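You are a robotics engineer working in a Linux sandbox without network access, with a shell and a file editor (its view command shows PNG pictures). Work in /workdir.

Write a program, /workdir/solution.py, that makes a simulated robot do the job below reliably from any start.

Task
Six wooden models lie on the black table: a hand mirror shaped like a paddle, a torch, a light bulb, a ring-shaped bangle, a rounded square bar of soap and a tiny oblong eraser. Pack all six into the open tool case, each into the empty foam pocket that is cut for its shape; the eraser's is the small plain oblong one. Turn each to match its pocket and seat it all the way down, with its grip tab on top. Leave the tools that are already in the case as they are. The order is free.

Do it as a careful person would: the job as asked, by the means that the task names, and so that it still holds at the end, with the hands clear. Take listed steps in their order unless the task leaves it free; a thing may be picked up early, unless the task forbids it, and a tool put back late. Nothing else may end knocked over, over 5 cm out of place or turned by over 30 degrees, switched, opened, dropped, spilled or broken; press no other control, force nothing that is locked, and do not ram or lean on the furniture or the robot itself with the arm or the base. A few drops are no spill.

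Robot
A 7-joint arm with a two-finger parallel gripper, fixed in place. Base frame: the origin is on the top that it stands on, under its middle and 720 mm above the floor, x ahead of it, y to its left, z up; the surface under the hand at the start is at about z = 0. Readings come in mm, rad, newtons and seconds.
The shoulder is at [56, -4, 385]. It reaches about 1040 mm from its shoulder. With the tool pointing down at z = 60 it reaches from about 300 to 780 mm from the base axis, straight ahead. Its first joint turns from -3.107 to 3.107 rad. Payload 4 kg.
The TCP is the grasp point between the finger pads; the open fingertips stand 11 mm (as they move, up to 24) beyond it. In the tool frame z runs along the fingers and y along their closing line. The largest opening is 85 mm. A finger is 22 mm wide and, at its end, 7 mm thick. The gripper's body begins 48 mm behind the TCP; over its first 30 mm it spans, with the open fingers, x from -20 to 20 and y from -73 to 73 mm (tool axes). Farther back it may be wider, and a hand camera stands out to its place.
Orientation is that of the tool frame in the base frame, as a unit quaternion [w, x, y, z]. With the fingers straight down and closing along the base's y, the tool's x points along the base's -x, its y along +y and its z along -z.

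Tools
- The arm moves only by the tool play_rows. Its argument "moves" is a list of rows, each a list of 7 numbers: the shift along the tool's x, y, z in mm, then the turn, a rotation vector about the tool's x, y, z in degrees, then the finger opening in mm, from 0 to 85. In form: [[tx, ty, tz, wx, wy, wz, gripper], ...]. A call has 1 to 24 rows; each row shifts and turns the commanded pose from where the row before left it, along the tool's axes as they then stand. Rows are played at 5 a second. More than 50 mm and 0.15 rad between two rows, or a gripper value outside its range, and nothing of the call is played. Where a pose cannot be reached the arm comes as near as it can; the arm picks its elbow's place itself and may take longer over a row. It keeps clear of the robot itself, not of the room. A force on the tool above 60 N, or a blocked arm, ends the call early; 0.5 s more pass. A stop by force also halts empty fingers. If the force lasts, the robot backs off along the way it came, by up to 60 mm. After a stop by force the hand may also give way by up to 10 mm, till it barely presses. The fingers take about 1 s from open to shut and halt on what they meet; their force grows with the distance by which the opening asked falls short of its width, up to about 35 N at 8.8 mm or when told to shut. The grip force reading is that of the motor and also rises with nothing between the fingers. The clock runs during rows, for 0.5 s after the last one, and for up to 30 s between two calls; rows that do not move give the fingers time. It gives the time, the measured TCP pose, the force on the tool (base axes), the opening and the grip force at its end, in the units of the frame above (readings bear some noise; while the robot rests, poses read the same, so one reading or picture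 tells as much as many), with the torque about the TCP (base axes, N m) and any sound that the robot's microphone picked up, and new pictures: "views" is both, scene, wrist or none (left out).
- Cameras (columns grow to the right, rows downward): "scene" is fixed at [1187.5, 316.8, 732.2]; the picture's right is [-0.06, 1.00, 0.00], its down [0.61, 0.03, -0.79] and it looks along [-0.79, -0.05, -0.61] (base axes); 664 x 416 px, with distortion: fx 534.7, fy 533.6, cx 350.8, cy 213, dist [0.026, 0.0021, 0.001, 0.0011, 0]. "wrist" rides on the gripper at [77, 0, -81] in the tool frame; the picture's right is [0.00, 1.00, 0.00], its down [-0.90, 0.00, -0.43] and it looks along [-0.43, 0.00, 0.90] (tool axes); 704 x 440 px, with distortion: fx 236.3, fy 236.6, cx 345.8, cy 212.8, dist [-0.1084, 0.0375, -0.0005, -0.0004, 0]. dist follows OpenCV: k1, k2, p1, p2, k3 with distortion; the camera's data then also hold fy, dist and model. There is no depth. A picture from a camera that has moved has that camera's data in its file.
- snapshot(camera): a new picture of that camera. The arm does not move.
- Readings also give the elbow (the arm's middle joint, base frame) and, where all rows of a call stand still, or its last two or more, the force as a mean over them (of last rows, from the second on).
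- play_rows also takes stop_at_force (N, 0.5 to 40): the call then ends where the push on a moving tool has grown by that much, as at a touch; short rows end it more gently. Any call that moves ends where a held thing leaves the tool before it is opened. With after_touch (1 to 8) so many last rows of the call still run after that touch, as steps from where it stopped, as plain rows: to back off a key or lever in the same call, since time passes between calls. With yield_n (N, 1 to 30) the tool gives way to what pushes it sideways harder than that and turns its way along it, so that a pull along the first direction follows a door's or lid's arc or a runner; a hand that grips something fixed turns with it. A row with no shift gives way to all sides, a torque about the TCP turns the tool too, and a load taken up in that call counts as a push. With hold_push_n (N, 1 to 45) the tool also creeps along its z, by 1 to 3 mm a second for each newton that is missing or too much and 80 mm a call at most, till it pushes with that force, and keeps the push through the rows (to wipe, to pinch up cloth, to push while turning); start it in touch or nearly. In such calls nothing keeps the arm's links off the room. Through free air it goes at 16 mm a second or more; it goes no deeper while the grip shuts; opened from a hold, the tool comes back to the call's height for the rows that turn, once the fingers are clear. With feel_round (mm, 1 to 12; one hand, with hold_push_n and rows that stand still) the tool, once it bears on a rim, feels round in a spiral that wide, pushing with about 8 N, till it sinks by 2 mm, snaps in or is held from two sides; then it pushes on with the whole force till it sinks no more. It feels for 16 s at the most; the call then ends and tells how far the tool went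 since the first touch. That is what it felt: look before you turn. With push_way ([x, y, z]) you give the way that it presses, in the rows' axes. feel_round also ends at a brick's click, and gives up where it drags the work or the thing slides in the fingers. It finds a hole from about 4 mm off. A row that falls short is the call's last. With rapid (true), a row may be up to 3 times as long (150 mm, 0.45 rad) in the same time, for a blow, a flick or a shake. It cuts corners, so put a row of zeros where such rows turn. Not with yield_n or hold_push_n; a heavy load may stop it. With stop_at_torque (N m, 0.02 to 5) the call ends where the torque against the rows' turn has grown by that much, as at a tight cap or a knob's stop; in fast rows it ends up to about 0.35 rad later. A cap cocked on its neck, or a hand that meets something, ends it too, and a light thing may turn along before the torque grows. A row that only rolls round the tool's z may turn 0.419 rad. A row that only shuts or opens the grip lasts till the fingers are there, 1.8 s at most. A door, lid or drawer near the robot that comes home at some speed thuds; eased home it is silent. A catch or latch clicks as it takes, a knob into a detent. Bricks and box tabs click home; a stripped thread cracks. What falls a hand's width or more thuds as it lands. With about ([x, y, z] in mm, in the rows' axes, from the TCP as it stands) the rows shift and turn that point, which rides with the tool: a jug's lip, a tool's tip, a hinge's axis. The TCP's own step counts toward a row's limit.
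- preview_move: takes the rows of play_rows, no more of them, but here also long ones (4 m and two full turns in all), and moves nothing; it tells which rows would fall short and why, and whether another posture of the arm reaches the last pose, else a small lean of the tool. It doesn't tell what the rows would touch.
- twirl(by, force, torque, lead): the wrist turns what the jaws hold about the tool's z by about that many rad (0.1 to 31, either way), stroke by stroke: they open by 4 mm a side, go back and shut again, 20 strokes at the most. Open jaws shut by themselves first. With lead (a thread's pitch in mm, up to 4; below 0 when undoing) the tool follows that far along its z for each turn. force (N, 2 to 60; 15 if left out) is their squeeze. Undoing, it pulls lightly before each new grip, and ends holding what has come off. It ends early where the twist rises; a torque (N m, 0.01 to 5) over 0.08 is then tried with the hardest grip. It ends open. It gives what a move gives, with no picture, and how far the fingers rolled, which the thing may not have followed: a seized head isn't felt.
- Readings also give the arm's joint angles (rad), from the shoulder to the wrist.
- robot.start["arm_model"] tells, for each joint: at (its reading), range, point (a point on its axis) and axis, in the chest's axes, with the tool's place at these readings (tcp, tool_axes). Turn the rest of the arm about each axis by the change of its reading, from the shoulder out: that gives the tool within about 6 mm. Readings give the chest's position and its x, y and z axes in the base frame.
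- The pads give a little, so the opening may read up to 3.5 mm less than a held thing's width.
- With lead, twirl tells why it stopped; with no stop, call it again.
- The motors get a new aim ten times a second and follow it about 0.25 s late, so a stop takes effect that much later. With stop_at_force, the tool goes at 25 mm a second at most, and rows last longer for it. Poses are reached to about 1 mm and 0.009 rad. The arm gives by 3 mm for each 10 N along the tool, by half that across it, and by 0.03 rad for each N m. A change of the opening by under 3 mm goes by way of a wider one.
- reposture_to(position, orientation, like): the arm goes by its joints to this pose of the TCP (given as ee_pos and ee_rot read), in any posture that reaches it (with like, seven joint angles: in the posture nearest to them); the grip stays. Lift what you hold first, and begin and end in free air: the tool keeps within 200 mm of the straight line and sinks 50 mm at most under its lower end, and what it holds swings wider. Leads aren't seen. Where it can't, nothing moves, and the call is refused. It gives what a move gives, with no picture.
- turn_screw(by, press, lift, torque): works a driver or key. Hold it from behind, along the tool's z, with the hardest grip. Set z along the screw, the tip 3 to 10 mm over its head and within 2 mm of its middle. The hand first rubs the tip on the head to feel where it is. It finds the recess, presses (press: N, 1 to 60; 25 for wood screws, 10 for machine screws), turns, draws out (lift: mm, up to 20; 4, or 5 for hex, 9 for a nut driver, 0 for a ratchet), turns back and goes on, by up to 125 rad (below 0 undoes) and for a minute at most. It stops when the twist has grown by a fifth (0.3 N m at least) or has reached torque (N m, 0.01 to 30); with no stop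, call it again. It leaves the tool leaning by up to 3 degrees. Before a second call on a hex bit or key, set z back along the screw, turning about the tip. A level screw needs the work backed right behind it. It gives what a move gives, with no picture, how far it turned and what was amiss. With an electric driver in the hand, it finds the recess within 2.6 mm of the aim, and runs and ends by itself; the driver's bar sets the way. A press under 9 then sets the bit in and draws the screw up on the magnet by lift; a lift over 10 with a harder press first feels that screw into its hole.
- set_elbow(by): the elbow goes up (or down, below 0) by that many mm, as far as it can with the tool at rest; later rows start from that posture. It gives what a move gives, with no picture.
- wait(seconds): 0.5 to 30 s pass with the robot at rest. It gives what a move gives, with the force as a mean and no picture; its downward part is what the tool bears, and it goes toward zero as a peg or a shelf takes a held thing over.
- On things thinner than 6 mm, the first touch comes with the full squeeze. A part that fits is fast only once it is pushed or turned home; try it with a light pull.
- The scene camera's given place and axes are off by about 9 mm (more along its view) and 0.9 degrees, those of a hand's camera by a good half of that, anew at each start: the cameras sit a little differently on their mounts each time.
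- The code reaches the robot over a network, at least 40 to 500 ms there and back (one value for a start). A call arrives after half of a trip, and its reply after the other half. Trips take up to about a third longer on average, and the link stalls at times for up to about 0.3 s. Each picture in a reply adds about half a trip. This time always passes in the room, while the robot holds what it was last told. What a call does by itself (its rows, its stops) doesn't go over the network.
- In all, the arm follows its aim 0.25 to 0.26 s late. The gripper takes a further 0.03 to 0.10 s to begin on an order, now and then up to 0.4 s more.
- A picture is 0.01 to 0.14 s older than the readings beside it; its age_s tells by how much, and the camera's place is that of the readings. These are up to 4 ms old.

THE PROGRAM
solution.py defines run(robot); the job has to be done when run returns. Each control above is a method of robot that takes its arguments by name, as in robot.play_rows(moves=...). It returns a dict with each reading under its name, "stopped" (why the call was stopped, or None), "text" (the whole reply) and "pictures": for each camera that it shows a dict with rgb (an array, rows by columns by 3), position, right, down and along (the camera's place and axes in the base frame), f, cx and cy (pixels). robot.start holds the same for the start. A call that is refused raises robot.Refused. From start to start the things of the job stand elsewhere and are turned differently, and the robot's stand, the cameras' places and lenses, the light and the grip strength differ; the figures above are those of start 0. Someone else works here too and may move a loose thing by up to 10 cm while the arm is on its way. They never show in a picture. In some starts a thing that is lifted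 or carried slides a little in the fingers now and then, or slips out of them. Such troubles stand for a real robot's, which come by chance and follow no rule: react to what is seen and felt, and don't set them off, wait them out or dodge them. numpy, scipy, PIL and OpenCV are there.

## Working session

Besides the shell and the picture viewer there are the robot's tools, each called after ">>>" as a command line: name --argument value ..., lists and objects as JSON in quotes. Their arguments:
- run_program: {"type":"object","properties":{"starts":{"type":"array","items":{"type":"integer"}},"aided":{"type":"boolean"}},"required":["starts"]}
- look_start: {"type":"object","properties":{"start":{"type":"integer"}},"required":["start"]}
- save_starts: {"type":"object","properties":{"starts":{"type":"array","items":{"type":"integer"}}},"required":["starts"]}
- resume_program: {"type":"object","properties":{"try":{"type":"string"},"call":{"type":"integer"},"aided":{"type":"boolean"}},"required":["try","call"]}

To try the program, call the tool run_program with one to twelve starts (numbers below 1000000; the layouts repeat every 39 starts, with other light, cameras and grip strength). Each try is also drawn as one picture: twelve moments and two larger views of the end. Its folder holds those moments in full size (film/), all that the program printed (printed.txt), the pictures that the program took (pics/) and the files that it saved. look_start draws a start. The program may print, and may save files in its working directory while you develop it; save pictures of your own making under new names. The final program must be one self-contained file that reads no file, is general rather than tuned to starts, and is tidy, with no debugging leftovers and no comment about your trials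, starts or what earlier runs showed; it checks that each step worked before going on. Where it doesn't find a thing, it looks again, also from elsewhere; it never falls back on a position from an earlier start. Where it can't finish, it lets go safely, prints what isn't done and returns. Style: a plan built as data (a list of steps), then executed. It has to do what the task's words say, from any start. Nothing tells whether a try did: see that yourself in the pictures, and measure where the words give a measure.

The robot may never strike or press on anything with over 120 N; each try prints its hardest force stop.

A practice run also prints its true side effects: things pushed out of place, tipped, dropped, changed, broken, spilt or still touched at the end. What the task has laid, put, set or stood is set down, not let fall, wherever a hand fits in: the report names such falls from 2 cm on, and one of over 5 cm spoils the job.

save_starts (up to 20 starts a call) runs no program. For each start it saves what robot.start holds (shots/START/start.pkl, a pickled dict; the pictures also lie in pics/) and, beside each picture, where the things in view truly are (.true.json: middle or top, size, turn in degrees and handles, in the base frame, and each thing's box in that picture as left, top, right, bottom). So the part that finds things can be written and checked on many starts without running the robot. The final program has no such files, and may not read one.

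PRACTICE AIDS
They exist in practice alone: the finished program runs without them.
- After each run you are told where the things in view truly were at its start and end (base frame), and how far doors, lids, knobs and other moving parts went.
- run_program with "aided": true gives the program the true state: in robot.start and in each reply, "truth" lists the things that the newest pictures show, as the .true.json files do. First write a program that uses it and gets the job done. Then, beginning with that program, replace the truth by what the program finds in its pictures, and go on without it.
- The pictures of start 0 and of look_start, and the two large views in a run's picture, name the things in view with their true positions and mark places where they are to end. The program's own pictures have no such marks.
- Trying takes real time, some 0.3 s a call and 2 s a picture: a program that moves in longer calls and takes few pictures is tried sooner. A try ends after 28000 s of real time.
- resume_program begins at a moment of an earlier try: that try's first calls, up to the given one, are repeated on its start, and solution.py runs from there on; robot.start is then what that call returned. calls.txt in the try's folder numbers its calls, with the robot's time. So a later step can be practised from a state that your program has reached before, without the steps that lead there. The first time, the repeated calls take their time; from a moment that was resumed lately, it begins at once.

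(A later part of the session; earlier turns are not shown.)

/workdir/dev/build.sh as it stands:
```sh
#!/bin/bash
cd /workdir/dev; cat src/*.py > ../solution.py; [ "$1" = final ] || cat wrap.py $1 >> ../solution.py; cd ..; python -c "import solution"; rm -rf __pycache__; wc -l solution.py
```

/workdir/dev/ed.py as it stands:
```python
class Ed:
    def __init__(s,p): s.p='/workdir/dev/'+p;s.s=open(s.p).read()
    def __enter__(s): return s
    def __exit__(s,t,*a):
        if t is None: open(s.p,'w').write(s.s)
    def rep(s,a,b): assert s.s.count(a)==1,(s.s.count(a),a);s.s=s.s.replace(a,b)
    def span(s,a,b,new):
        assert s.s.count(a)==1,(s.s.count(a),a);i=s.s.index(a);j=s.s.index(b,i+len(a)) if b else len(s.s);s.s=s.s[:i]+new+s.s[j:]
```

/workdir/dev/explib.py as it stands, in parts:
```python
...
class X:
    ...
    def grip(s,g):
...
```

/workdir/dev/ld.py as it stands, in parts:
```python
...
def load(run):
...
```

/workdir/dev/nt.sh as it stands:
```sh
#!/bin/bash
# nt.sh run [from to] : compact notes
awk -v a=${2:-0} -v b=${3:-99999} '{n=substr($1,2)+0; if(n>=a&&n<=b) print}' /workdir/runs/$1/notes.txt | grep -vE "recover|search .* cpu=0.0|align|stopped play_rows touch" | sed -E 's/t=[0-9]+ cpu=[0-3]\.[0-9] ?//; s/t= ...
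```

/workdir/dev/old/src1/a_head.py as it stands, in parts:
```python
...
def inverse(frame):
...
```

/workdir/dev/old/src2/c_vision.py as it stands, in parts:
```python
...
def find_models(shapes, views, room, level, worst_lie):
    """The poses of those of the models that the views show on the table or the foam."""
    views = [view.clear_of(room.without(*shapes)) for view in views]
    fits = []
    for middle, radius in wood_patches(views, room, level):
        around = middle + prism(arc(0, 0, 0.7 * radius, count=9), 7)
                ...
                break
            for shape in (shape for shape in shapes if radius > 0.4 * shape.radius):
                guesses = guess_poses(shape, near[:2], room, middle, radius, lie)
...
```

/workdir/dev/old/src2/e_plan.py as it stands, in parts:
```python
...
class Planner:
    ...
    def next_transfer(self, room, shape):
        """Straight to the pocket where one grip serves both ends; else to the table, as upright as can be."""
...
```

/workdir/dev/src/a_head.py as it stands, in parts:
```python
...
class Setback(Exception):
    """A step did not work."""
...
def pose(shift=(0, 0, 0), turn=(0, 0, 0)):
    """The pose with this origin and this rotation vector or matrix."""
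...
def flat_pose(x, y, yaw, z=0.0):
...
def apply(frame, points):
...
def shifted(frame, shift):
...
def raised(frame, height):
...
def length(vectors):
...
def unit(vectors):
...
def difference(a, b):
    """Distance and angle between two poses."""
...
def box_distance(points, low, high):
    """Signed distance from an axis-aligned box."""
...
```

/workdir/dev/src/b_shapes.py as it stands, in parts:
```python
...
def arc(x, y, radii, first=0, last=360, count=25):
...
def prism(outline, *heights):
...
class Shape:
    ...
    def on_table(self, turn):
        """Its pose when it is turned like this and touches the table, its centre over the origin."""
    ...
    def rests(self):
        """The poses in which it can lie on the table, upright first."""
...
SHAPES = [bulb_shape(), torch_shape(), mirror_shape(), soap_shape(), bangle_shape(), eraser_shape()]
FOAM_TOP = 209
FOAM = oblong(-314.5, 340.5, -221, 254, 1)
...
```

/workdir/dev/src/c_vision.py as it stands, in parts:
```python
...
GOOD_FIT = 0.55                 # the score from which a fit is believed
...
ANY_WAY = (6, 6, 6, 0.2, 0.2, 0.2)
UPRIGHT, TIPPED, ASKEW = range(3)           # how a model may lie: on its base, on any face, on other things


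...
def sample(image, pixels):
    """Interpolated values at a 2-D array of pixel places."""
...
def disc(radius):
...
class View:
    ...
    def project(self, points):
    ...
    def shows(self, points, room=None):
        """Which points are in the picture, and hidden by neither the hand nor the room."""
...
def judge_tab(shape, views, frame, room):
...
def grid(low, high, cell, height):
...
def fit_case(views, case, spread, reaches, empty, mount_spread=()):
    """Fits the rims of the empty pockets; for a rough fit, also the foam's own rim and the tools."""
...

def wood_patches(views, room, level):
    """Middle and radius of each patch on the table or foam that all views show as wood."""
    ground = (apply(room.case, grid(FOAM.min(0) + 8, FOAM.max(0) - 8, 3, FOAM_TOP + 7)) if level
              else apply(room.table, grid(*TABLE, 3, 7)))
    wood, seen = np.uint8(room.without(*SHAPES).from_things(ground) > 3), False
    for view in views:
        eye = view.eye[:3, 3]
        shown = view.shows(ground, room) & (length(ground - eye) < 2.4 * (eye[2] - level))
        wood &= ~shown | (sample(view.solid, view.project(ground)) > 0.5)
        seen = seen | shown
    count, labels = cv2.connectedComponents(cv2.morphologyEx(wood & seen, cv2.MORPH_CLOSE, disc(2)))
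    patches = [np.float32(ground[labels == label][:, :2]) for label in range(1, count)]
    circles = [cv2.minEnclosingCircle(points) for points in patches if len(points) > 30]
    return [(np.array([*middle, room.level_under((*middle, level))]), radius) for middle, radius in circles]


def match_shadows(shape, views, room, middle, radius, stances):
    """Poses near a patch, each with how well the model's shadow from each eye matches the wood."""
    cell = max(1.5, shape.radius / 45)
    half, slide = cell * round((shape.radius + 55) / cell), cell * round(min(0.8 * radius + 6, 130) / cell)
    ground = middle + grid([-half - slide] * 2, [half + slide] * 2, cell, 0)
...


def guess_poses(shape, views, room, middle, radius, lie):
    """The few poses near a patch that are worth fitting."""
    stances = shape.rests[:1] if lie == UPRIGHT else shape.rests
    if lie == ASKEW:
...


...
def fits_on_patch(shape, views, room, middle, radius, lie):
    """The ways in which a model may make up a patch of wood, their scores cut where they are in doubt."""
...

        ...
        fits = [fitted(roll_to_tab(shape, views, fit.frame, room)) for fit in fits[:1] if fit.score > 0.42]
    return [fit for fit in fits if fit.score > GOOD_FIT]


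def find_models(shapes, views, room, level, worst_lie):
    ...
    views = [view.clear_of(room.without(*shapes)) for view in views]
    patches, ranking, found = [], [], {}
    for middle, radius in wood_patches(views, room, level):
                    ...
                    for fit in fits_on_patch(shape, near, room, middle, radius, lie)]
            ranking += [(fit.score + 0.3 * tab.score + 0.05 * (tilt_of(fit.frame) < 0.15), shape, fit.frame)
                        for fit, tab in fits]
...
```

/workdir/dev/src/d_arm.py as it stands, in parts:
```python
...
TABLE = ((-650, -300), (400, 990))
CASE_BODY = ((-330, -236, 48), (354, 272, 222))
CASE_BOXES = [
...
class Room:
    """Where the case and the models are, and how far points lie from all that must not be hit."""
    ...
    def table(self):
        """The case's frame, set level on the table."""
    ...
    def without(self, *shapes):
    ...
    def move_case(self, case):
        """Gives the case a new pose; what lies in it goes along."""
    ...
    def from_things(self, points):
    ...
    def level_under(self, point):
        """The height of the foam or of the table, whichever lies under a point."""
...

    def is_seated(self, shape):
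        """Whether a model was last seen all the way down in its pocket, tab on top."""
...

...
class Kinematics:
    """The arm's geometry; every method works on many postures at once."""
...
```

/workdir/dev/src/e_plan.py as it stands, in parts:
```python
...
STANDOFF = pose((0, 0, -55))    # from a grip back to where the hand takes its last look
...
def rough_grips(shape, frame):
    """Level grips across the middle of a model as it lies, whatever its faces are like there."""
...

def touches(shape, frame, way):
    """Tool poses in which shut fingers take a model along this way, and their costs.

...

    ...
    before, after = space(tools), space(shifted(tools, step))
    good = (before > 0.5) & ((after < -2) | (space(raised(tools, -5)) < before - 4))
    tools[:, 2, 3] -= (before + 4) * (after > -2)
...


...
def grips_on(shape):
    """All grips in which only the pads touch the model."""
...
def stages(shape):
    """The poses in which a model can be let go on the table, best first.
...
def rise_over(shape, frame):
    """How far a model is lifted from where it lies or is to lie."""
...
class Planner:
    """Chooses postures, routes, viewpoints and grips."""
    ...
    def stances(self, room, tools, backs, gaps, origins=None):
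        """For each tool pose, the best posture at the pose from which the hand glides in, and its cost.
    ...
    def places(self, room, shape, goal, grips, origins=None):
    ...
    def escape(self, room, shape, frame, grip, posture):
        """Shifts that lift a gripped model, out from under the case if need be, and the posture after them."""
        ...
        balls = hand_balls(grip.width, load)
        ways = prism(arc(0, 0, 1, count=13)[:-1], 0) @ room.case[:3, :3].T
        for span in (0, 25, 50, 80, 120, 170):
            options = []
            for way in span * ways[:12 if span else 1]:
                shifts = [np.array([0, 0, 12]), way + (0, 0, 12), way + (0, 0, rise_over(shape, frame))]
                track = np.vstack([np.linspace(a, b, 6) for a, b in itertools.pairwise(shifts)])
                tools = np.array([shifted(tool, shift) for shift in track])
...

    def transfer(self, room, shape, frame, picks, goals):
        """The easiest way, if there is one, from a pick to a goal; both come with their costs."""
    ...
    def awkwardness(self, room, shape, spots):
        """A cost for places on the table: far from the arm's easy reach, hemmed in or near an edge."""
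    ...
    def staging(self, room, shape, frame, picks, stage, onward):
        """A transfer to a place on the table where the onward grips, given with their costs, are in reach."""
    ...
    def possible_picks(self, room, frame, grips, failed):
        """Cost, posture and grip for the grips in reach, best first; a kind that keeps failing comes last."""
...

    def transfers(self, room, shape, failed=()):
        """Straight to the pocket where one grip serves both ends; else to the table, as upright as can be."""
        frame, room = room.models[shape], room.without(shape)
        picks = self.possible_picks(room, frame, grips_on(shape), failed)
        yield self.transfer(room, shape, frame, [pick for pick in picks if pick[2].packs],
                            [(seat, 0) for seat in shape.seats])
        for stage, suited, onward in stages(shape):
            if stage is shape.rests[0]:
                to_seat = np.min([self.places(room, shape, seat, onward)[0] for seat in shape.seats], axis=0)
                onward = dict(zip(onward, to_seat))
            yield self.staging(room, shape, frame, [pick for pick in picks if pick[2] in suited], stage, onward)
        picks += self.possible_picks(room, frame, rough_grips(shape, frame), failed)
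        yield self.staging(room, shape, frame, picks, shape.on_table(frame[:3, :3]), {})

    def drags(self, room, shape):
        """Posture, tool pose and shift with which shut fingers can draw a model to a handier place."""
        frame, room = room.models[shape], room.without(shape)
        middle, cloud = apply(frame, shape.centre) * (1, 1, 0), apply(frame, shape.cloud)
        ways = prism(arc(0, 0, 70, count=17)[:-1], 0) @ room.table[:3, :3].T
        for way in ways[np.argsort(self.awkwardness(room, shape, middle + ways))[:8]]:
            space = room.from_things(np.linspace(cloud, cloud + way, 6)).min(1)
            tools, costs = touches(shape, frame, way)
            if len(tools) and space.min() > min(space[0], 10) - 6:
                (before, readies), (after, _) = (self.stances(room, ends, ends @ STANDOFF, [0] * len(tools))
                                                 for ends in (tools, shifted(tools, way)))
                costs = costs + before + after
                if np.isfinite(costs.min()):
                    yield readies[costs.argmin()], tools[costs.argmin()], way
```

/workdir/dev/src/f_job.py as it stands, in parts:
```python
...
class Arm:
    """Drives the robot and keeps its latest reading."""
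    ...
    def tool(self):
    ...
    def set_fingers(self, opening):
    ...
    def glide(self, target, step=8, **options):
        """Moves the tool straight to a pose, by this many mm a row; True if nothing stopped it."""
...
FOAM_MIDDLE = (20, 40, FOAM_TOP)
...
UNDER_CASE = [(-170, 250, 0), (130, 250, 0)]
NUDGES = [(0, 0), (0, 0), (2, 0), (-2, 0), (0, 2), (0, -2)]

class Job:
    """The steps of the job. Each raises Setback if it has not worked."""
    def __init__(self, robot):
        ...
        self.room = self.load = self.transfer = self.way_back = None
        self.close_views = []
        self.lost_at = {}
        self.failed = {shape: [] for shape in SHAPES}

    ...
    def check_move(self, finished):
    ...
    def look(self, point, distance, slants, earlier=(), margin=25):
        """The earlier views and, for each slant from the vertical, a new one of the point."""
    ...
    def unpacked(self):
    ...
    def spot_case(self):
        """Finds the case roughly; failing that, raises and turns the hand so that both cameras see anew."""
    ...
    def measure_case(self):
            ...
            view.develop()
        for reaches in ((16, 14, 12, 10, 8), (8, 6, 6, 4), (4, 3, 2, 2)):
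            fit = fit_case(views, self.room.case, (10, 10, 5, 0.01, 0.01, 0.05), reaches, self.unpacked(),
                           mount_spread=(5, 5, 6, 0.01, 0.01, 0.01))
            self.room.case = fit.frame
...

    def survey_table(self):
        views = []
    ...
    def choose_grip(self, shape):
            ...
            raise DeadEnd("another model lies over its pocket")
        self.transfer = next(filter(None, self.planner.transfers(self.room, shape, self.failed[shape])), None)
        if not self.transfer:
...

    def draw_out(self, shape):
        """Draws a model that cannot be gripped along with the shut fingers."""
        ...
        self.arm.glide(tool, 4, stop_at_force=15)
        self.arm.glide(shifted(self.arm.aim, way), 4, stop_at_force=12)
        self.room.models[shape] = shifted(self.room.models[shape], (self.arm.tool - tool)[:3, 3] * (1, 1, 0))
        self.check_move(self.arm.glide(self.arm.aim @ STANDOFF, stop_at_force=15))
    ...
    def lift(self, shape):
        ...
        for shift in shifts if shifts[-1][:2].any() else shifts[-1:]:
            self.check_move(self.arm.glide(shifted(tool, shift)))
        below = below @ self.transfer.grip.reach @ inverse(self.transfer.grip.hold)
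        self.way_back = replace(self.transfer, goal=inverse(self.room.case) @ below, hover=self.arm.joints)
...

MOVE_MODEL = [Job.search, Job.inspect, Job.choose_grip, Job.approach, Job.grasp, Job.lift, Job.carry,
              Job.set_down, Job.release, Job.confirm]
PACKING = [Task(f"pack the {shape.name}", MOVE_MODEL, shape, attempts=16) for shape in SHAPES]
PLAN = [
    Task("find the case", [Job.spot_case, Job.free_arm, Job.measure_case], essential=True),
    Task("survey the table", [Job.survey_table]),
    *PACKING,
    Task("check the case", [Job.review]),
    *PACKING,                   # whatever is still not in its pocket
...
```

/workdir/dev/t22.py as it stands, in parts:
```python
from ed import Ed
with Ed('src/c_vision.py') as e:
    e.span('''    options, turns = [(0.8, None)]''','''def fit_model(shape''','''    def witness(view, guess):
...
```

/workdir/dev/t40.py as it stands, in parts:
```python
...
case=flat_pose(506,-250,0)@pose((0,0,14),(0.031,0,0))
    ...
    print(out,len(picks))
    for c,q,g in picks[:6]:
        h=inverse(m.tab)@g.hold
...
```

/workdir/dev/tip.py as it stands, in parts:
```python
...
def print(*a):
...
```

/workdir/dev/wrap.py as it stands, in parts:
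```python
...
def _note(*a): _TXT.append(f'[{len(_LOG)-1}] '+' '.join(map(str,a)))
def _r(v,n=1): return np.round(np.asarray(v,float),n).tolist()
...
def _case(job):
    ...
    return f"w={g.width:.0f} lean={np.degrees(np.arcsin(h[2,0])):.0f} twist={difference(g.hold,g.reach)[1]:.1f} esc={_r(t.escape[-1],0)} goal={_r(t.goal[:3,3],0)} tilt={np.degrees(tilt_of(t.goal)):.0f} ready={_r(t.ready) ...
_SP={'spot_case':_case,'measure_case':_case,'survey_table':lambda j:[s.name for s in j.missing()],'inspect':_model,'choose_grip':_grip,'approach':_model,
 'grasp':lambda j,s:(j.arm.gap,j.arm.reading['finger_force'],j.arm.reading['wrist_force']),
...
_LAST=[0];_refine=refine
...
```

```bash
cd /workdir/dev; cat > /tmp/e1.py <<'E'
import sys; sys.path.insert(0,'/workdir/dev')
from ed import Ed
with Ed('src/c_vision.py') as e:
    e.rep('''UPRIGHT, TIPPED, ASKEW = range(3)           # how a model may lie: on its base, on any face, on other things
''','''# How a model may lie: on its base, between the case and its trestle, on any face, on other things.
UPRIGHT, PINNED, TIPPED, ASKEW = range(4)
''')
    e.span('def wood_patches(views, room, level):','def match_shadows','''def wood_patches(views, room, level):
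    """The nearest views, the middle and the radius of each patch at this level that all views show as wood."""
    ground = (apply(room.case, grid(FOAM.min(0) + 8, FOAM.max(0) - 8, 3, FOAM_TOP + 7)) if level > 100
              else apply(room.table, grid(*TABLE, 3, level + 7)))
    wood, seen = np.uint8(room.without(*SHAPES).from_things(ground) > 3), False
    for view in views:
        eye = view.eye[:3, 3]
        shown = view.shows(ground, room) & (length(ground - eye) < 2.4 * (eye[2] - level))
        wood &= ~shown | (sample(view.solid, view.project(ground)) > 0.5)
        seen = seen | shown
    count, labels = cv2.connectedComponents(cv2.morphologyEx(wood & seen, cv2.MORPH_CLOSE, disc(2)))
    patches = [np.float32(ground[labels == label][:, :2]) for label in range(1, count)]
    for place, radius in (cv2.minEnclosingCircle(points) for points in patches if len(points) > 30):
        middle = np.array([*place, room.level_under((*place, level)) or level])
        around = middle + prism(arc(0, 0, 0.7 * radius, count=9), 7)
        if near := [view for view in views if view.shows(around, room).mean() > 0.5]:
            yield sorted(near, key=lambda view: length(view.eye[:3, 3] - middle))[:3], middle, radius


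''')
    e.rep("shape.rests[:1] if lie == UPRIGHT else shape.rests","shape.rests[:1] if lie < TIPPED else shape.rests")
    e.rep('''    return [fit for fit in fits if fit.score > GOOD_FIT]
''','''    return [fit for fit in fits if fit.score > GOOD_FIT and (lie != PINNED or room.pins(shape, fit.frame))]
''')
    e.span('''    patches, ranking, found = [], [], {}''','''            ranking += [(fit.score + 0.3''','''    patches = cache(lambda height: list(wood_patches(views, room, height)))
    ranking, found = [], {}
    for shape in shapes:
        for lie in range(worst_lie + 1):
            fits = [(fit, judge_tab(shape, near, fit.frame, room))
                    for near, middle, radius in patches(TRESTLE_TOP if lie == PINNED else level)
                    if radius > 0.3 * shape.radius + 0.1 * shape.radius * (lie != PINNED)
                    for fit in fits_on_patch(shape, near, room, middle, radius, lie)]
''')
with Ed('src/d_arm.py') as e:
    e.rep('''CASE_BODY = ((-330''','''TRESTLE_TOP = 49
CASE_BODY = ((-330''')
    e.rep('''    def is_seated(self, shape):''','''    def pinch(self, shape, frame):
        """The points of a model that are caught between the case and its trestle."""
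        points = apply(frame, shape.cloud)
        on_trestle = abs(points[:, 2].min() - TRESTLE_TOP) < 12
        return points[on_trestle & (box_distance(apply(inverse(self.table), points), *CASE_BODY) < 0)]

    def pins(self, shape, frame):
        return len(self.pinch(shape, frame)) > 0

    def is_seated(self, shape):''')
with Ed('src/e_plan.py') as e:
    e.rep('''        ways = prism(arc(0, 0, 1, count=13)[:-1], 0) @ room.case[:3, :3].T
        for span in (0, 25, 50, 80, 120, 170):
            options = []
            for way in span * ways[:12 if span else 1]:
                shifts = [np.array([0, 0, 12]), way + (0, 0, 12), way + (0, 0, rise_over(shape, frame))]
''','''        ways, hop = prism(arc(0, 0, 1, count=13)[:-1], 0) @ room.case[:3, :3].T, np.array([0, 0, 12])
        if room.pins(shape, frame):
            ways, hop = unit([(tool[:3, 3] - room.pinch(shape, frame).mean(0)) * (1, 1, 0)]), np.zeros(3)
        for span in (0, 25, 50, 80, 120, 170):
            options = []
            for way in span * ways[:12 if span else 1]:
                shifts = [hop, way + hop, way + (0, 0, rise_over(shape, frame))]
''')
    e.rep('''        yield self.transfer(room, shape, frame, [pick for pick in picks if pick[2].packs],
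                            [(seat, 0) for seat in shape.seats])
''','''        if not room.pins(shape, frame):
            yield self.transfer(room, shape, frame, [pick for pick in picks if pick[2].packs],
                                [(seat, 0) for seat in shape.seats])
''')
E
python /tmp/e1.py; cat >> t40.py <<'E'
    t0=time.time();t=pl.next_transfer(room,m);print(room.pins(m,F),time.time()-t0, t and (t.escape,t.goal[:3,3],np.round((F@t.grip.hold)[:3,2],2)))
E
sed -i 's/picks\[:6\]/picks[:1]/' t40.py; export OMP_NUM_THREADS=1 OPENBLAS_NUM_THREADS=1; python t40.py
```

```text
[ 500.   -352.61  199.91] [648.   -99.84 191.74]
0 82
   0.7 7 -25 [-0.07 -0.42 -0.91] True [ 9. -0. 12.]
True 1.329984426498413 ([array([0., 0., 0.]), array([ 29.52, 167.42,   0.  ]), array([ 29.52, 167.42,  45.  ])], array([ 37.24, 537.81, -30.68]), array([-0.07, -0.42, -0.91]))
15 101
   0.4 7 -20 [-0.06 -0.34 -0.94] True [ 7. -0. 12.]
True 1.1496479511260986 ([array([0., 0., 0.]), array([ 20.54, 168.75,   0.  ]), array([ 20.54, 168.75,  45.  ])], array([ 37.24, 537.81, -30.68]), array([-0.06, -0.34, -0.94]))
30 128
   0.2 7 -15 [-0.04 -0.25 -0.97] True [ 5. -0. 12.]
True 1.0498394966125488 ([array([0., 0., 0.]), array([ 19.92, 118.33,   0.  ]), array([ 19.92, 118.33,  45.  ])], array([ 37.24, 537.81, -30.68]), array([-0.04, -0.25, -0.97]))
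60 355
   0.0 7 0 [-0. -0. -1.] True [ 0. -0. 10.]
True 1.3179457187652588 ([array([0., 0., 0.]), array([ 20.84, 118.18,   0.  ]), array([ 20.84, 118.18,  45.  ])], array([  0.  , 516.32, -30.02]), array([-0., -0., -1.]))
```

```bash
cd /workdir/dev; cat > /tmp/e2.py <<'E'
import sys; sys.path.insert(0,'/workdir/dev')
from ed import Ed
with Ed('src/f_job.py') as e:
    e.rep('''        self.close_views = []
        self.lost_at = {}
''','''        self.case_may_have_sunk = False
        self.close_views = []
        self.lost_at = {}
''')
    e.rep('''    def survey_table(self):''','''    def remeasure_case(self, shape):
        """Measures the case anew after a pull on a model on which it rested."""
        if self.case_may_have_sunk:
            self.arm.set_fingers(85)
            views = self.look(apply(self.room.case, FOAM_MIDDLE), 290, [0.15, 0.55, 0.55], margin=40)
            case, _ = spot_case(views[0], self.room.case, 40, np.radians(np.arange(-3, 4, 1.5)), 4)[0]
            for reaches in CASE_REACHES:
                fit = fit_case(views, case, CASE_SPREAD, reaches, self.unpacked())
                case = fit.frame
            if fit.score < GOOD_FIT:
                raise Setback("the pockets do not match the pictures")
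            self.room.move_case(case)
            self.case_may_have_sunk = False

    def survey_table(self):''')
    e.rep('''        for reaches in ((16, 14, 12, 10, 8), (8, 6, 6, 4), (4, 3, 2, 2)):
            fit = fit_case(views, self.room.case, (10, 10, 5, 0.01, 0.01, 0.05), reaches, self.unpacked(),
''','''        for reaches in CASE_REACHES:
            fit = fit_case(views, self.room.case, CASE_SPREAD, reaches, self.unpacked(),
''')
    e.rep('''NUDGES = [''','''
CASE_SPREAD = (10, 10, 5, 0.01, 0.01, 0.05)
CASE_REACHES = [(16, 14, 12, 10, 8), (8, 6, 6, 4), (4, 3, 2, 2)]
NUDGES = [''')
    e.rep('''        self.transfer = next(filter(None, self.planner.transfers(''','''        self.case_may_have_sunk = self.room.pins(shape, self.room.models[shape])
        self.transfer = next(filter(None, self.planner.transfers(''')
    e.rep('''        self.arm.glide(shifted(self.arm.aim, way), 4, stop_at_force=12)
''','''        self.arm.glide(shifted(self.arm.aim, way), 4, stop_at_force=35 if self.case_may_have_sunk else 12)
''')
    e.rep('''            self.check_move(self.arm.glide(shifted(tool, shift)))
''','''            self.check_move(self.arm.glide(shifted(tool, shift), stop_at_force=40))
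''')
    e.rep('''MOVE_MODEL = [Job.search, Job.inspect, Job.choose_grip, Job.approach, Job.grasp, Job.lift, Job.carry,
              Job.set_down, Job.release, Job.confirm]''','''MOVE_MODEL = [Job.remeasure_case, Job.search, Job.inspect, Job.choose_grip, Job.approach, Job.grasp, Job.lift,
              Job.carry, Job.set_down, Job.release, Job.confirm]''')
with Ed('wrap.py') as e:
    e.rep("'measure_case':_case,","'measure_case':_case,'remeasure_case':lambda j,s:(_case(j)[0],round(float(_LAST[0]),2)),")
E
python /tmp/e2.py
cat > only_mirror.py <<'E'
PLAN[:]=[PLAN[0],PLAN[1],PACKING[2],PACKING[1]]
PACKING[2].attempts=6
def _fine(self,target,step=8,**o):
    if o.get('stop_at_force')==40 and difference(self.aim,target)[0]>60:
        a=self.aim
        for s in np.linspace(0,1,9)[1:]:
            ok=_glide(self,shifted(a,s*(target-a)[:3,3]),step,**o)
            _note('PULL',_r(self.tool[:3,3]),self.reading['wrist_force'],self.reading['ft_torque'],self.gap)
            if not ok: return False
        return True
    return _glide(self,target,step,**o)
_glide=Arm.glide;Arm.glide=_fine
E
./build.sh only_mirror.py
```

```text
2017 solution.py
```

>>> run_program --starts '[70,109]' --aided true

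```text
start 70: the program ran to its end; ended at 669 s after 292 calls; force stops 0; side effects: none; picture: runs/030_start70/film.png
truly, at the start (base frame, mm): wooden hand mirror middle [430.0, 17.0, 68.0], turned 80.0 degrees; mirror pocket top [501.0, -351.0, 200.0], turned 0.0 degrees; wooden bangle middle [156.0, 353.0, 16.0], turned -146.0 degrees; bangle pocket top [492.0, -257.0, 203.0], turned 60.0 degrees; wooden eraser middle [268.0, 503.0, 16.0], turned 137.0 degrees; eraser pocket top [410.0, -302.0, 202.0], turned -90.0 degrees; wooden soap bar middle [411.0, 480.0, 20.0], turned -151.0 degrees; soap pocket top [587.0, -255.0, 200.0], turned -90.0 degrees; wooden light bulb middle [280.0, 288.0, 38.0], turned 168.0 degrees; bulb pocket top [578.0, -175.0, 181.0], turned -128.0 degrees; wooden torch middle [628.0, 194.0, 29.0], turned 75.0 degrees; torch pocket top [648.0, -99.0, 192.0], turned -180.0 degrees; near case latch middle [339.0, 21.0, 181.0], turned to 176.0 degrees (shut 0.0, open 176.0)
truly, at the end (base frame, mm): wooden hand mirror middle [470.0, 264.0, 18.0], turned 90.0 degrees; wooden bangle middle [156.0, 353.0, 16.0], turned -146.0 degrees; wooden eraser middle [268.0, 503.0, 16.0], turned 137.0 degrees; wooden soap bar middle [411.0, 480.0, 20.0], turned -151.0 degrees; soap pocket top [587.0, -253.0, 197.0], turned -90.0 degrees; wooden light bulb middle [280.0, 288.0, 38.0], turned 168.0 degrees; bulb pocket top [578.0, -173.0, 176.0], turned -128.0 degrees; wooden torch middle [649.0, -97.0, 215.0], turned 180.0 degrees; torch pocket top [649.0, -97.0, 186.0], turned -180.0 degrees; wooden screwdriver middle [381.0, -100.0, 211.0], turned 179.0 degrees; wooden pen middle [748.0, -234.0, 228.0], turned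 -90.0 degrees; tool case middle [521.0, -230.0, 145.0], turned -90.0 degrees; large wooden spanner middle [393.0, -172.0, 217.0], turned 1.0 degrees; large wooden claw hammer middle [702.0, -264.0, 226.0], turned -90.0 degrees; far case latch middle [700.0, 24.0, 184.0], turned to 176.0 degrees (shut 0.0, open 176.0); near case latch middle [340.0, 23.0, 173.0], turned to 176.0 degrees (shut 0.0, open 176.0)
truly, parts that move: near case latch turns from 0 (shut) to 176 (open) degrees: 176 at the start, 176 to 176 on the way, 176 at the end; far case latch turns from 0 (shut) to 176 (open) degrees: 176 at the start, 176 to 176 on the way, 176 at the end; far stay arm turns from -4 (shut) to 175 (open) degrees: -0 at the start, -0 to -0 on the way, -0 at the end; far stay link turns from 0 (shut) to 178 (open) degrees: -0 at the start, -0 to -0 on the way, -0 at the end; tool case lid turns from 0 (shut) to 94 (open) degrees: 93.9 at the start, 93.9 to 93.9 on the way, 93.9 at the end
pack the mirror: it slipped out of the fingers
pack the mirror: it slipped out of the fingers
pack the mirror: it slipped out of the fingers
pack the mirror: it slipped out of the fingers
pack the mirror: it slipped out of the fingers
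Not packed: bulb, mirror, soap, bangle, eraser.

start 109: the program ran to its end; ended at 403 s after 184 calls; force stops 0; side effects: none; picture: runs/030_start109/film.png
truly, at the start (base frame, mm): wooden hand mirror middle [430.0, 17.0, 68.0], turned 80.0 degrees; mirror pocket top [500.0, -352.0, 200.0], turned 0.0 degrees; wooden bangle middle [157.0, 353.0, 16.0], turned -146.0 degrees; bangle pocket top [492.0, -257.0, 203.0], turned 60.0 degrees; wooden eraser middle [268.0, 503.0, 16.0], turned 137.0 degrees; eraser pocket top [410.0, -302.0, 202.0], turned -90.0 degrees; wooden soap bar middle [411.0, 480.0, 20.0], turned -151.0 degrees; soap pocket top [586.0, -256.0, 200.0], turned -90.0 degrees; wooden light bulb middle [280.0, 288.0, 38.0], turned 168.0 degrees; bulb pocket top [578.0, -175.0, 181.0], turned -128.0 degrees; wooden torch middle [628.0, 194.0, 29.0], turned 75.0 degrees; torch pocket top [648.0, -99.0, 192.0], turned -180.0 degrees; near case latch middle [339.0, 21.0, 181.0], turned to 176.0 degrees (shut 0.0, open 176.0); far case latch middle [699.0, 21.0, 192.0], turned to 176.0 degrees (shut 0.0, open 176.0); wooden screwdriver middle [380.0, -102.0, 217.0], turned 179.0 degrees
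truly, at the end (base frame, mm): wooden hand mirror middle [500.0, -349.0, 216.0], turned 0.0 degrees; mirror pocket top [501.0, -349.0, 198.0], turned 0.0 degrees; wooden bangle middle [157.0, 353.0, 16.0], turned -146.0 degrees; wooden eraser middle [268.0, 503.0, 16.0], turned 137.0 degrees; eraser pocket top [411.0, -299.0, 199.0], turned -90.0 degrees; wooden soap bar middle [411.0, 480.0, 20.0], turned -151.0 degrees; soap pocket top [587.0, -253.0, 197.0], turned -90.0 degrees; wooden light bulb middle [280.0, 288.0, 38.0], turned 168.0 degrees; bulb pocket top [578.0, -173.0, 176.0], turned -128.0 degrees; wooden torch middle [649.0, -96.0, 215.0], turned 180.0 degrees; torch pocket top [649.0, -97.0, 186.0], turned 180.0 degrees; wooden pen middle [748.0, -234.0, 228.0], turned -90.0 degrees; large wooden claw hammer middle [702.0, -264.0, 226.0], turned -90.0 degrees; wooden screwdriver middle [381.0, -100.0, 211.0], turned 178.0 degrees; tool case middle [521.0, -230.0, 145.0], turned -90.0 degrees; far case latch middle [700.0, 24.0, 184.0], turned to 176.0 degrees (shut 0.0, open 176.0)
truly, parts that move: near case latch turns from 0 (shut) to 176 (open) degrees: 176 at the start, 176 to 176 on the way, 176 at the end; far case latch turns from 0 (shut) to 176 (open) degrees: 176 at the start, 176 to 176 on the way, 176 at the end
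pack the mirror: it slipped out of the fingers
Not packed: bulb, soap, bangle, eraser.
```

```bash
cd /workdir/dev; ./nt.sh 030_start70 0 262; echo; ./nt.sh 030_start109 0 150
```

```text
[2] spot_case  cpu=4.1 ([25.1 -43.7 0 -0.1 -0.1 -0.5] 'mount' [-0 0 0 0 -0 -0])
[17] measure_case  ([4.4 1.2 13 0.7 -1.6 0.2] 'mount' [4.3 -2.4 7.2 -0.3 0 0])
[32] survey_table  cpu=13.3 []
[32] remeasure_case mirror ([4.4 1.2 13 0.7 -1.6 0.2] 0.77)
[40] inspect mirror [0.3 1 -1] yaw 0.9 tilt 0.1/0 true [430 17 68] z [49 87]
[40] grip mirror w=7 lean=-25 esc=[26 168 45] goal=[-19 522 -19] tilt=2 
[44] approach mirror [0.3 0.9 -0.9] yaw 0.5 tilt 0.1/0 true [430 17 68] z [49 87]
[46] grasp mirror (6.8 24 [2.2 -0.4 0])
[48] PULL [439.5 76.7 96.8] [1.5 -19.9 2.1] [-0.4 0.08 0.2] 7
[49] PULL [441.1 96 97.4] [-3.2 -20.7 2.3] [-0.37 -0.01 0.21] 7
[50] PULL [444 116.9 95.7] [-2.7 -19.6 0.8] [-0.33 0.05 0.05] 7
[51] stopped play_rows stopped in row 3: the held thing left the tool; the commanded pose is now the measured one F [-0.8 -0.5 0] gap 0.1
[51] PULL [449.4 141.8 98.4] [-0.8 -0.5 0] [0 -0.01 -0.01] 0.1
[51] SETBACK lift it slipped out of the fingers
[64] remeasure_case mirror ([4.3 0.5 11.4 0.4 -1.5 0.1] 0.94)
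[69] search mirror 
[74] inspect mirror [-0.4 0.3 -0.5] yaw 0.1 tilt 0.1/1 true [431 36 69] z [48 89]
[74] grip mirror w=7 lean=-20 esc=[20 169 45] goal=[-19 523 -14] tilt=2 
[81] approach mirror [0.6 0.5 -0] yaw 0.3 tilt 0.1/1 true [431 36 69] z [48 89]
[83] grasp mirror (6.5 23.4 [-2.2 0.4 0])
[85] PULL [439.2 90.9 98.4] [-2.2 -20.9 1.4] [-0.52 -0.03 0.24] 7.1
[86] PULL [441.3 114.3 96.8] [-2.5 -17.4 0.9] [-0.22 0.01 0.22] 7.1
[87] stopped play_rows stopped in row 4: the held thing left the tool; the commanded pose is now the measured one F [0.7 -1.6 0] gap 0.2
[87] PULL [446.9 147.9 98.2] [0.7 -1.6 0] [0.02 0.03 0.02] 0.2
[87] SETBACK lift it slipped out of the fingers
[100] remeasure_case mirror ([4.3 0.5 11.4 0.4 -1.5 0.1] 0.94)
[105] search mirror 
[110] inspect mirror [-0.9 0.5 -0.7] yaw 0.3 tilt 0.1/1 true [432 49 69] z [48 89]
[110] grip mirror w=7 lean=25 esc=[16 119 45] goal=[-19 523 -14] tilt=2 
[113] approach mirror [-0.7 0.2 0.1] yaw 0.4 tilt 0.1/1 true [432 49 69] z [48 89]
[115] grasp mirror (7 23.8 [0.5 -0.3 -0.1])
[117] PULL [438.2 102.4 98.5] [-2 -19.9 4.4] [-0.28 0 0.21] 7
[118] PULL [439.5 117.4 97.2] [-2.2 -19.4 -0.3] [-0.38 0 0.22] 7
[119] PULL [441.1 133.7 96.7] [-2.1 -17.1 0.4] [-0.23 -0.08 0.01] 7
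[120] stopped play_rows stopped in row 3: the held thing left the tool; the commanded pose is now the measured one F [0.3 0.1 0.7] gap 0
[120] PULL [445.2 157.5 99.9] [0.3 0.1 0.7] [0.02 0.01 0] 0
[120] SETBACK lift it slipped out of the fingers
[131] remeasure_case mirror ([4.1 0.9 11.7 0.4 -1.5 0] 0.93)
[136] search mirror 
[145] inspect mirror [0 0.9 -1] yaw 0.4 tilt 0/1 true [431 53 69] z [49 89]
[145] grip mirror w=7 lean=25 esc=[14 119 45] goal=[-19 523 -15] tilt=2 
[151] approach mirror [-0.1 0.8 -0.6] yaw 0.4 tilt 0/1 true [431 53 69] z [49 89]
[153] grasp mirror (7.1 23.9 [1 -0.5 -0.8])
[155] PULL [436.3 106.5 97.5] [0.9 -19.9 2] [-0.29 -0.09 0.18] 7.1
[156] PULL [437.2 120 96.6] [-1.4 -19.7 -0.1] [-0.34 0 0.19] 7.1
[157] PULL [438.5 137.5 96.1] [-2.8 -16.7 -0.1] [-0.25 0 0.03] 7.1
[158] stopped play_rows stopped in row 3: the held thing left the tool; the commanded pose is now the measured one F [-0.2 0 0.8] gap 0
[158] PULL [443.9 165.7 98.3] [-0.2 0 0.8] [0 -0.01 0.03] 0
[158] SETBACK lift it slipped out of the fingers
[169] remeasure_case mirror ([4 0.8 11.6 0.4 -1.5 0] 0.93)
[174] search mirror 
[183] inspect mirror [-0.7 0.2 -1.2] yaw 0.2 tilt 0/1 true [431 60 69] z [49 89]
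[183] grip mirror w=7 lean=55 esc=[12 119 45] goal=[-19 523 -15] tilt=2 
[190] approach mirror [-0.7 0 -0.9] yaw 0.3 tilt 0/1 true [431 60 69] z [49 89]
[192] grasp mirror (7.3 24.1 [2.1 -0.6 0.1])
[194] PULL [436.6 120.2 93.9] [-0.7 -18.4 0.2] [-0.17 -0.09 0.13] 7.3
[195] PULL [437.9 134.3 93.2] [-3.7 -21.2 1.5] [-0.32 -0.01 0.05] 7.3
[196] PULL [440 150.9 92.5] [-3.2 -18 -0.4] [-0.15 0.01 -0.02] 6.9
[197] stopped play_rows stopped in row 3: the held thing left the tool; the commanded pose is now the measured one F [0.9 1 0.5] gap 0
[197] PULL [441.6 175.6 94.8] [0.9 1 0.5] [0.03 -0.01 0] 0
[197] SETBACK lift it slipped out of the fingers
[209] remeasure_case mirror ([4.4 0.4 11.3 0.3 -1.5 0.1] 0.93)
[217] search mirror 
[225] inspect mirror [-0.7 0.2 -0.9] yaw 0.1 tilt 0/1 true [432 67 69] z [49 89]
[225] grip mirror w=44 lean=-0 esc=[12 119 45] goal=[-40 517 -13] tilt=2 
[229] approach mirror [-0.4 0.1 -0.8] yaw 0.2 tilt 0.1/1 true [432 67 69] z [49 89]
[231] grasp mirror (44 23.8 [-0.1 -0.5 -0.1])
[233] PULL [435.2 110.1 91.8] [-0.9 -24.6 2.7] [-0.08 -0.09 0.17] 44
[234] PULL [435.8 123 91.6] [-2.7 -28.3 3.1] [-0.23 -0.06 0.19] 44
[235] PULL [436.6 136.8 91.1] [-2.6 -28.9 3.8] [-0.31 0.07 0.2] 44
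[236] PULL [438.2 149.8 90.3] [-2.7 -29.1 1.7] [-0.27 0.05 0.25] 44
[237] PULL [439.9 168.9 90] [-1.5 -21.7 -0.1] [-0.31 0.04 0.06] 44.4
[238] PULL [441.2 180.5 88.3] [-1.1 -26.7 -0.6] [-0.42 -0.06 0.21] 44
[239] PULL [445.7 214.7 91.5] [0.4 0.1 -0.3] [-0.02 0.04 -0.01] 44
[240] PULL [447.9 229.7 92.9] [0.6 -0.5 -0.3] [-0.03 0.01 -0.03] 44
[242] ml  ([0.7 0.1 -0.6 0.1 0 -2.4] '[0.4 0.3 -0.6] yaw 0.4 tilt 0.3/1 true [445 186 113] z [94 133]' 44 '0.91/0.9')
[244] ml  ([0.7 0 -0.8 0.2 0 -2.5] '[0.5 -0.4 -1.1] yaw 0.3 tilt 0.2/1 true [472 264 65] z [46 84]' 44 '0.93/0.9')
[246] ml  ([0.5 0 -0.9 0.2 0.1 -2.3] '[0.6 0.1 -0.7] yaw -0.2 tilt 0.4/1 true [469 264 27] z [8 46]' 44 '0.94/0.9')
[249] lower  ([0.2 -0.2 -0.6 0.1 0 -0.2] [-1.1 -0.7 1.3])
[251] confirm mirror ('[1.5 0.3 -9.6] yaw -0.2 tilt 0.1/1 true [469 264 27] z [8 46]' 'seat' [0.2 -0.2 -0.6 0.1 0 -0.2] 0.94)
[262] remeasure_case torch ([4.2 -0.4 9.9 -0 -1.5 0] 0.93)

[2] spot_case  ([25 -30.8 0 -0 -0.1 -0.4] 'mount' [0 -0 0 -0 0 0])
[16] measure_case  ([6.4 2.4 13.1 0.8 -1.7 0.4] 'mount' [-0.5 1.3 3.5 -0 0.2 0.6])
[31] survey_table  cpu=14.7 []
[31] remeasure_case mirror ([6.4 2.4 13.1 0.8 -1.7 0.4] 0.84)
[39] inspect mirror [1.1 0.8 -0.9] yaw 0.8 tilt 0/0 true [430 17 68] z [49 87]
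[39] grip mirror w=7 lean=-25 esc=[26 168 45] goal=[-19 522 -20] tilt=2 
[43] approach mirror [1 0.9 -0.8] yaw 0.7 tilt 0.1/0 true [430 17 68] z [49 87]
[45] grasp mirror (7.1 44.3 [-2.4 -0.8 -0.3])
[47] PULL [439 70.9 95.8] [-1.6 -27.6 1.7] [-0.39 -0.01 0.24] 7.4
[48] PULL [442.2 89.9 97.3] [-1.3 -29.6 5.4] [-0.45 -0.06 0.34] 7.4
[49] PULL [445.8 115.2 95.9] [-3.2 -23.4 1.4] [-0.47 0.05 0.32] 7.4
[50] PULL [449.2 136.9 94.7] [-3.8 -20.7 0.9] [-0.35 0.01 0.19] 7.4
[51] PULL [451.6 156.2 94.2] [-4.2 -23.2 0.2] [-0.36 0.05 -0.03] 7.4
[52] stopped play_rows stopped in row 3: the held thing left the tool; the commanded pose is now the measured one F [-0.2 0.4 -0.1] gap 0.2
[52] PULL [457 184 97.4] [-0.2 0.4 -0.1] [-0.01 0 -0.02] 0.2
[52] SETBACK lift it slipped out of the fingers
[64] remeasure_case mirror ([5.3 0.9 11.5 0.4 -1.6 0.2] 0.93)
[69] search mirror 
[78] inspect mirror [0.5 0.7 -0.6] yaw 0.3 tilt 0.1/1 true [440 74 69] z [49 89]
[78] grip mirror w=7 lean=-0 esc=[16 119 45] goal=[-40 517 -14] tilt=2 
[82] approach mirror [0.6 0.6 -0.3] yaw 0.4 tilt 0.1/1 true [440 74 69] z [49 89]
[84] grasp mirror (7.3 43.8 [-1.1 0.7 0])
[86] PULL [445.7 118.2 95.7] [-2.3 -22.9 5.8] [-0.23 -0.11 0.19] 7.3
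[87] PULL [446.5 129.1 95.4] [-1.9 -27.1 5.1] [-0.59 -0.04 0.31] 7.3
[88] PULL [448.4 142.1 94.1] [-3.1 -28.5 4] [-0.72 -0.05 0.35] 7.3
[89] PULL [450 155 92.8] [-2.3 -31.6 1.1] [-0.56 -0.11 0.41] 7.3
[90] PULL [452.5 176.7 92.7] [-2.5 -20.7 0.4] [-0.56 -0.17 0.31] 7.3
[91] PULL [454.9 189.5 91.8] [-1.2 -23.9 1] [-0.55 -0.2 0.4] 7.3
[92] PULL [460 221.5 94.8] [-0.3 0.8 -0.3] [0 0.04 0.02] 6.8
[93] PULL [462.1 236.8 95] [0 0.2 0.9] [0.02 0.01 0.01] 6.8
[95] ml  ([-0.1 0.2 -1.1 -0 0.1 -0.2] '[2.5 11.6 -0.4] yaw 0.5 tilt 0.2/1 true [454 182 114] z [93 135]' 6.8 '0.49/0.7')
[97] ml  ([-0.1 -0 -0.8 0 0.1 0.1] '[-0.4 11.6 -0.5] yaw -0.2 tilt 0.1/1 true [471 253 64] z [43 86]' 6.8 '0.44/0.7')
[99] ml  ([-0.1 -0.1 -0.7 0 0.1 0.2] '[0.2 11.3 -0.9] yaw -0.3 tilt 0.1/1 true [470 253 27] z [6 48]' 6.8 '0.45/0.7')
[102] lower  ([-0.4 0 -1.6 0 0.5 0] [0.1 1.3 0.2])
[104] confirm mirror ('[0.7 11.4 -10.6] yaw 0 tilt 0.5/1 true [470 253 27] z [6 48]' 'seat' [-0.4 0 -1.6 0 0.5 0] 0.33)
[118] remeasure_case mirror ([5.5 -0.6 9.5 -0.1 -1.6 0.3] 0.94)
[126] inspect mirror [0.5 0.4 -0.3] yaw 0.5 tilt 0.1/0 true [471 253 18] z [0 36]
[126] grip mirror w=7 lean=5 goal=[-6 -97 189] tilt=0 
[130] approach mirror [0.5 0.1 -0.4] yaw 0.4 tilt 0.1/0 true [471 253 18] z [0 36]
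[132] grasp mirror (6.9 43.9 [-0.1 -0.8 0])
[134] ml  ([0.3 0.2 0.5 -0 -0 -0.2] '[0.5 0.4 -1.2] yaw 0.6 tilt 0.1/0 true [471 253 63] z [44 81]' 6.9 '0.96/0.6')
[138] ml  ([0.5 0 0.6 -0 -0.1 -0.1] '[0.6 -0.2 -1.1] yaw 0.5 tilt 1.5/1 true [501 -349 282] z [260 303]' 6.9 '0.96/0.6')
[140] ml  ([0.5 0 0.6 -0 -0.1 -0.1] '[1.1 -0.3 -1.1] yaw 0.4 tilt 1.6/2 true [500 -349 246] z [224 267]' 6.9 '0.97/0.6')
[143] lower  ([0.4 0 -1.5 -0.2 -0 0.1] [0.4 -0.6 0.4])
[150] confirm mirror ('[1.5 -0.7 -0.3] yaw 0.9 tilt 1.9/2 true [500 -349 216] z [194 238]' 'seat' [0.6 -0.1 -0.8 0.7 -0.2 0.5] 0.89)
[150] remeasure_case torch ([5.3 -0.7 9.6 -0.1 -1.6 0.3] 0.89)
```

```bash
cd /workdir/dev; cat > /tmp/e3.py <<'E'
import sys; sys.path.insert(0,'/workdir/dev')
from ed import Ed
with Ed('src/c_vision.py') as e:
    e.rep("if radius > 0.3 * shape.radius + 0.1 * shape.radius * (lie != PINNED)","if radius > 0.4 * shape.radius")
with Ed('src/d_arm.py') as e:
    e.rep('''        return len(self.pinch(shape, frame)) > 0
''','''        return len(self.pinch(shape, frame)) > 0

    def way_free(self, shape, frame):
        """The direction in which a pinned model is pulled out by its tab."""
        return unit(((frame @ shape.tab)[:3, 3] - self.pinch(shape, frame).mean(0)) * (1, 1, 0))
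''')
with Ed('src/e_plan.py') as e:
    e.rep('''            ways, hop = unit([(tool[:3, 3] - room.pinch(shape, frame).mean(0)) * (1, 1, 0)]), np.zeros(3)
''','''            ways, hop = room.way_free(shape, frame)[None], np.zeros(3)
''')
    e.span('''    def transfers(self, room, shape, failed=()):''',None,'''    def transfers(self, room, shape, failed=()):
        """Straight to the pocket where one grip serves both ends; else to the table, as upright as can be."""
        frame, room = room.models[shape], room.without(shape)
        picks = self.possible_picks(room, frame, grips_on(shape), failed)
        yield self.transfer(room, shape, frame, [pick for pick in picks if pick[2].packs],
                            [(seat, 0) for seat in shape.seats])
        for stage, suited, onward in stages(shape):
            if stage is shape.rests[0]:
                to_seat = np.min([self.places(room, shape, seat, onward)[0] for seat in shape.seats], axis=0)
                onward = dict(zip(onward, to_seat))
            yield self.staging(room, shape, frame, [pick for pick in picks if pick[2] in suited], stage, onward)
        picks += self.possible_picks(room, frame, rough_grips(shape, frame), failed)
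        yield self.staging(room, shape, frame, picks, shape.on_table(frame[:3, :3]), {})

    def pulls(self, room, shape, failed=()):
        """Transfers to the table for a pinned model: with a finger behind it, or if nothing else can, by friction."""
        frame, others = room.models[shape], room.without(shape)
        way = frame[:3, :3].T @ room.way_free(shape, frame)
        picks, stage = self.possible_picks(others, frame, grips_on(shape), failed), shape.on_table(frame[:3, :3])
        hooked = [pick for pick in picks if abs(pick[2].hold[:3, 1] @ way) > 0.8]
        yield self.staging(others, shape, frame, hooked, stage, {})
        if not any(self.drags(room, shape)):
            yield self.staging(others, shape, frame, picks, stage, {})

    def drags(self, room, shape):
        """Posture, tool pose and shift with which shut fingers can draw a model to a handier place."""
        frame, room = room.models[shape], room.without(shape)
        middle, cloud = apply(frame, shape.centre) * (1, 1, 0), apply(frame, shape.cloud)
        ways = prism(arc(0, 0, 70, count=17)[:-1], 0) @ room.table[:3, :3].T
        if pinned := room.pins(shape, frame):
            ways = 70 * room.way_free(shape, frame)[None]
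        for way in ways[np.argsort(self.awkwardness(room, shape, middle + ways))[:8]]:
            space = room.from_things(np.linspace(cloud, cloud + way, 6)).min(1)
            tools, costs = touches(shape, frame, way, may_press=not pinned)
            if len(tools) and space.min() > min(space[0], 10) - 6:
                (before, readies), (after, _) = (self.stances(room, ends, ends @ STANDOFF, [0] * len(tools))
                                                 for ends in (tools, shifted(tools, way)))
                costs = costs + before + after
                if np.isfinite(costs.min()):
                    yield readies[costs.argmin()], tools[costs.argmin()], way
''')
    e.rep("def touches(shape, frame, way):","def touches(shape, frame, way, may_press):")
    e.rep("((after < -2) | (space(raised(tools, -5)) < before - 4))","((after < -2) | may_press & (space(raised(tools, -5)) < before - 4))")
with Ed('src/f_job.py') as e:
    e.rep('''        self.case_may_have_sunk = self.room.pins(shape, self.room.models[shape])
        self.transfer = next(filter(None, self.planner.transfers(self.room, shape, self.failed[shape])), None)
        if not self.transfer:
            self.draw_out(shape)
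''','''        pinned = self.case_may_have_sunk = self.room.pins(shape, self.room.models[shape])
        options = self.planner.pulls if pinned else self.planner.transfers
        self.transfer = next(filter(None, options(self.room, shape, self.failed[shape])), None)
        if not self.transfer:
            self.draw_out(shape, PULL_LIMIT if pinned else 12)
''')
    e.rep("def draw_out(self, shape):","def draw_out(self, shape, force):")
    e.rep("stop_at_force=35 if self.case_may_have_sunk else 12","stop_at_force=force")
    e.rep("self.arm.glide(shifted(tool, shift), stop_at_force=40)","self.arm.glide(shifted(tool, shift), 4, stop_at_force=PULL_LIMIT)")
    e.rep("NUDGES = [","PULL_LIMIT = 40                 # newtons\nNUDGES = [")
E
python /tmp/e3.py
cat > t40.py <<'E'
from lib import *
import pickle,json,time
st=pickle.load(open('../shots/31/start.pkl','rb'))
S={s.name:s for s in SHAPES}
kin=Kinematics(st);pl=Planner(kin)
case=flat_pose(506,-250,0)@pose((0,0,14),(0.031,0,0))
m=S['mirror'];rng=np.random.default_rng(0)
for out in (-20,-12,-6,-3,0,0,0,0,3,15,30,45,60,70,100):
    F=flat_pose(430+rng.normal(),17,np.radians(80+rng.normal()),48+rng.normal())@pose((out,0,0))
    room=Room(case,{m:F});t0=time.time()
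    t=next(filter(None,pl.pulls(room,m)),None)
    d=None if t else next(pl.drags(room,m),None)
    print(out,round(time.time()-t0,1),t and (t.grip.width,t.escape[1]),d and (apply(inverse(F@m.tab)@d[1],(0,0,24)),(inverse(F)@d[1])[:3,1:3].T.ravel(),d[2]))
E
export OMP_NUM_THREADS=1 OPENBLAS_NUM_THREADS=1; python t40.py
```

```text
-20 1.7 (7, array([ 24.78, 168.18,   0.  ])) None
-12 1.0 (7, array([ 22.94, 168.44,   0.  ])) None
-6 1.1 (7, array([ 21.22, 168.67,   0.  ])) None
-3 1.0 (7, array([ 25.83, 168.03,   0.  ])) None
0 1.1 (7, array([ 30.16, 167.3 ,   0.  ])) None
0 1.0 (7, array([ 31.11, 167.13,   0.  ])) None
0 1.3 (7, array([ 26.47, 167.93,   0.  ])) None
0 1.1 (7, array([ 31.46, 167.06,   0.  ])) None
3 1.3 None (array([-34.89,   0.35,  -1.61]), array([-0.17,  0.99,  0.  , -0.75, -0.13, -0.64]), array([12.04, 68.96,  0.  ]))
15 1.3 None (array([-34.69,   0.3 ,  -1.61]), array([-0.18,  0.98,  0.  , -0.75, -0.14, -0.64]), array([ 8.76, 69.45,  0.  ]))
30 0.4 (44, array([ 20.31, 118.27,   0.  ])) None
45 1.0 (44, array([ 20.39, 118.25,   0.  ])) None
60 0.9 (44, array([ 21.11, 118.13,   0.  ])) None
70 0.7 (44, array([15.62, 78.46,  0.  ])) None
100 0.7 (44, array([ 8.01, 49.35,  0.  ])) None
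```

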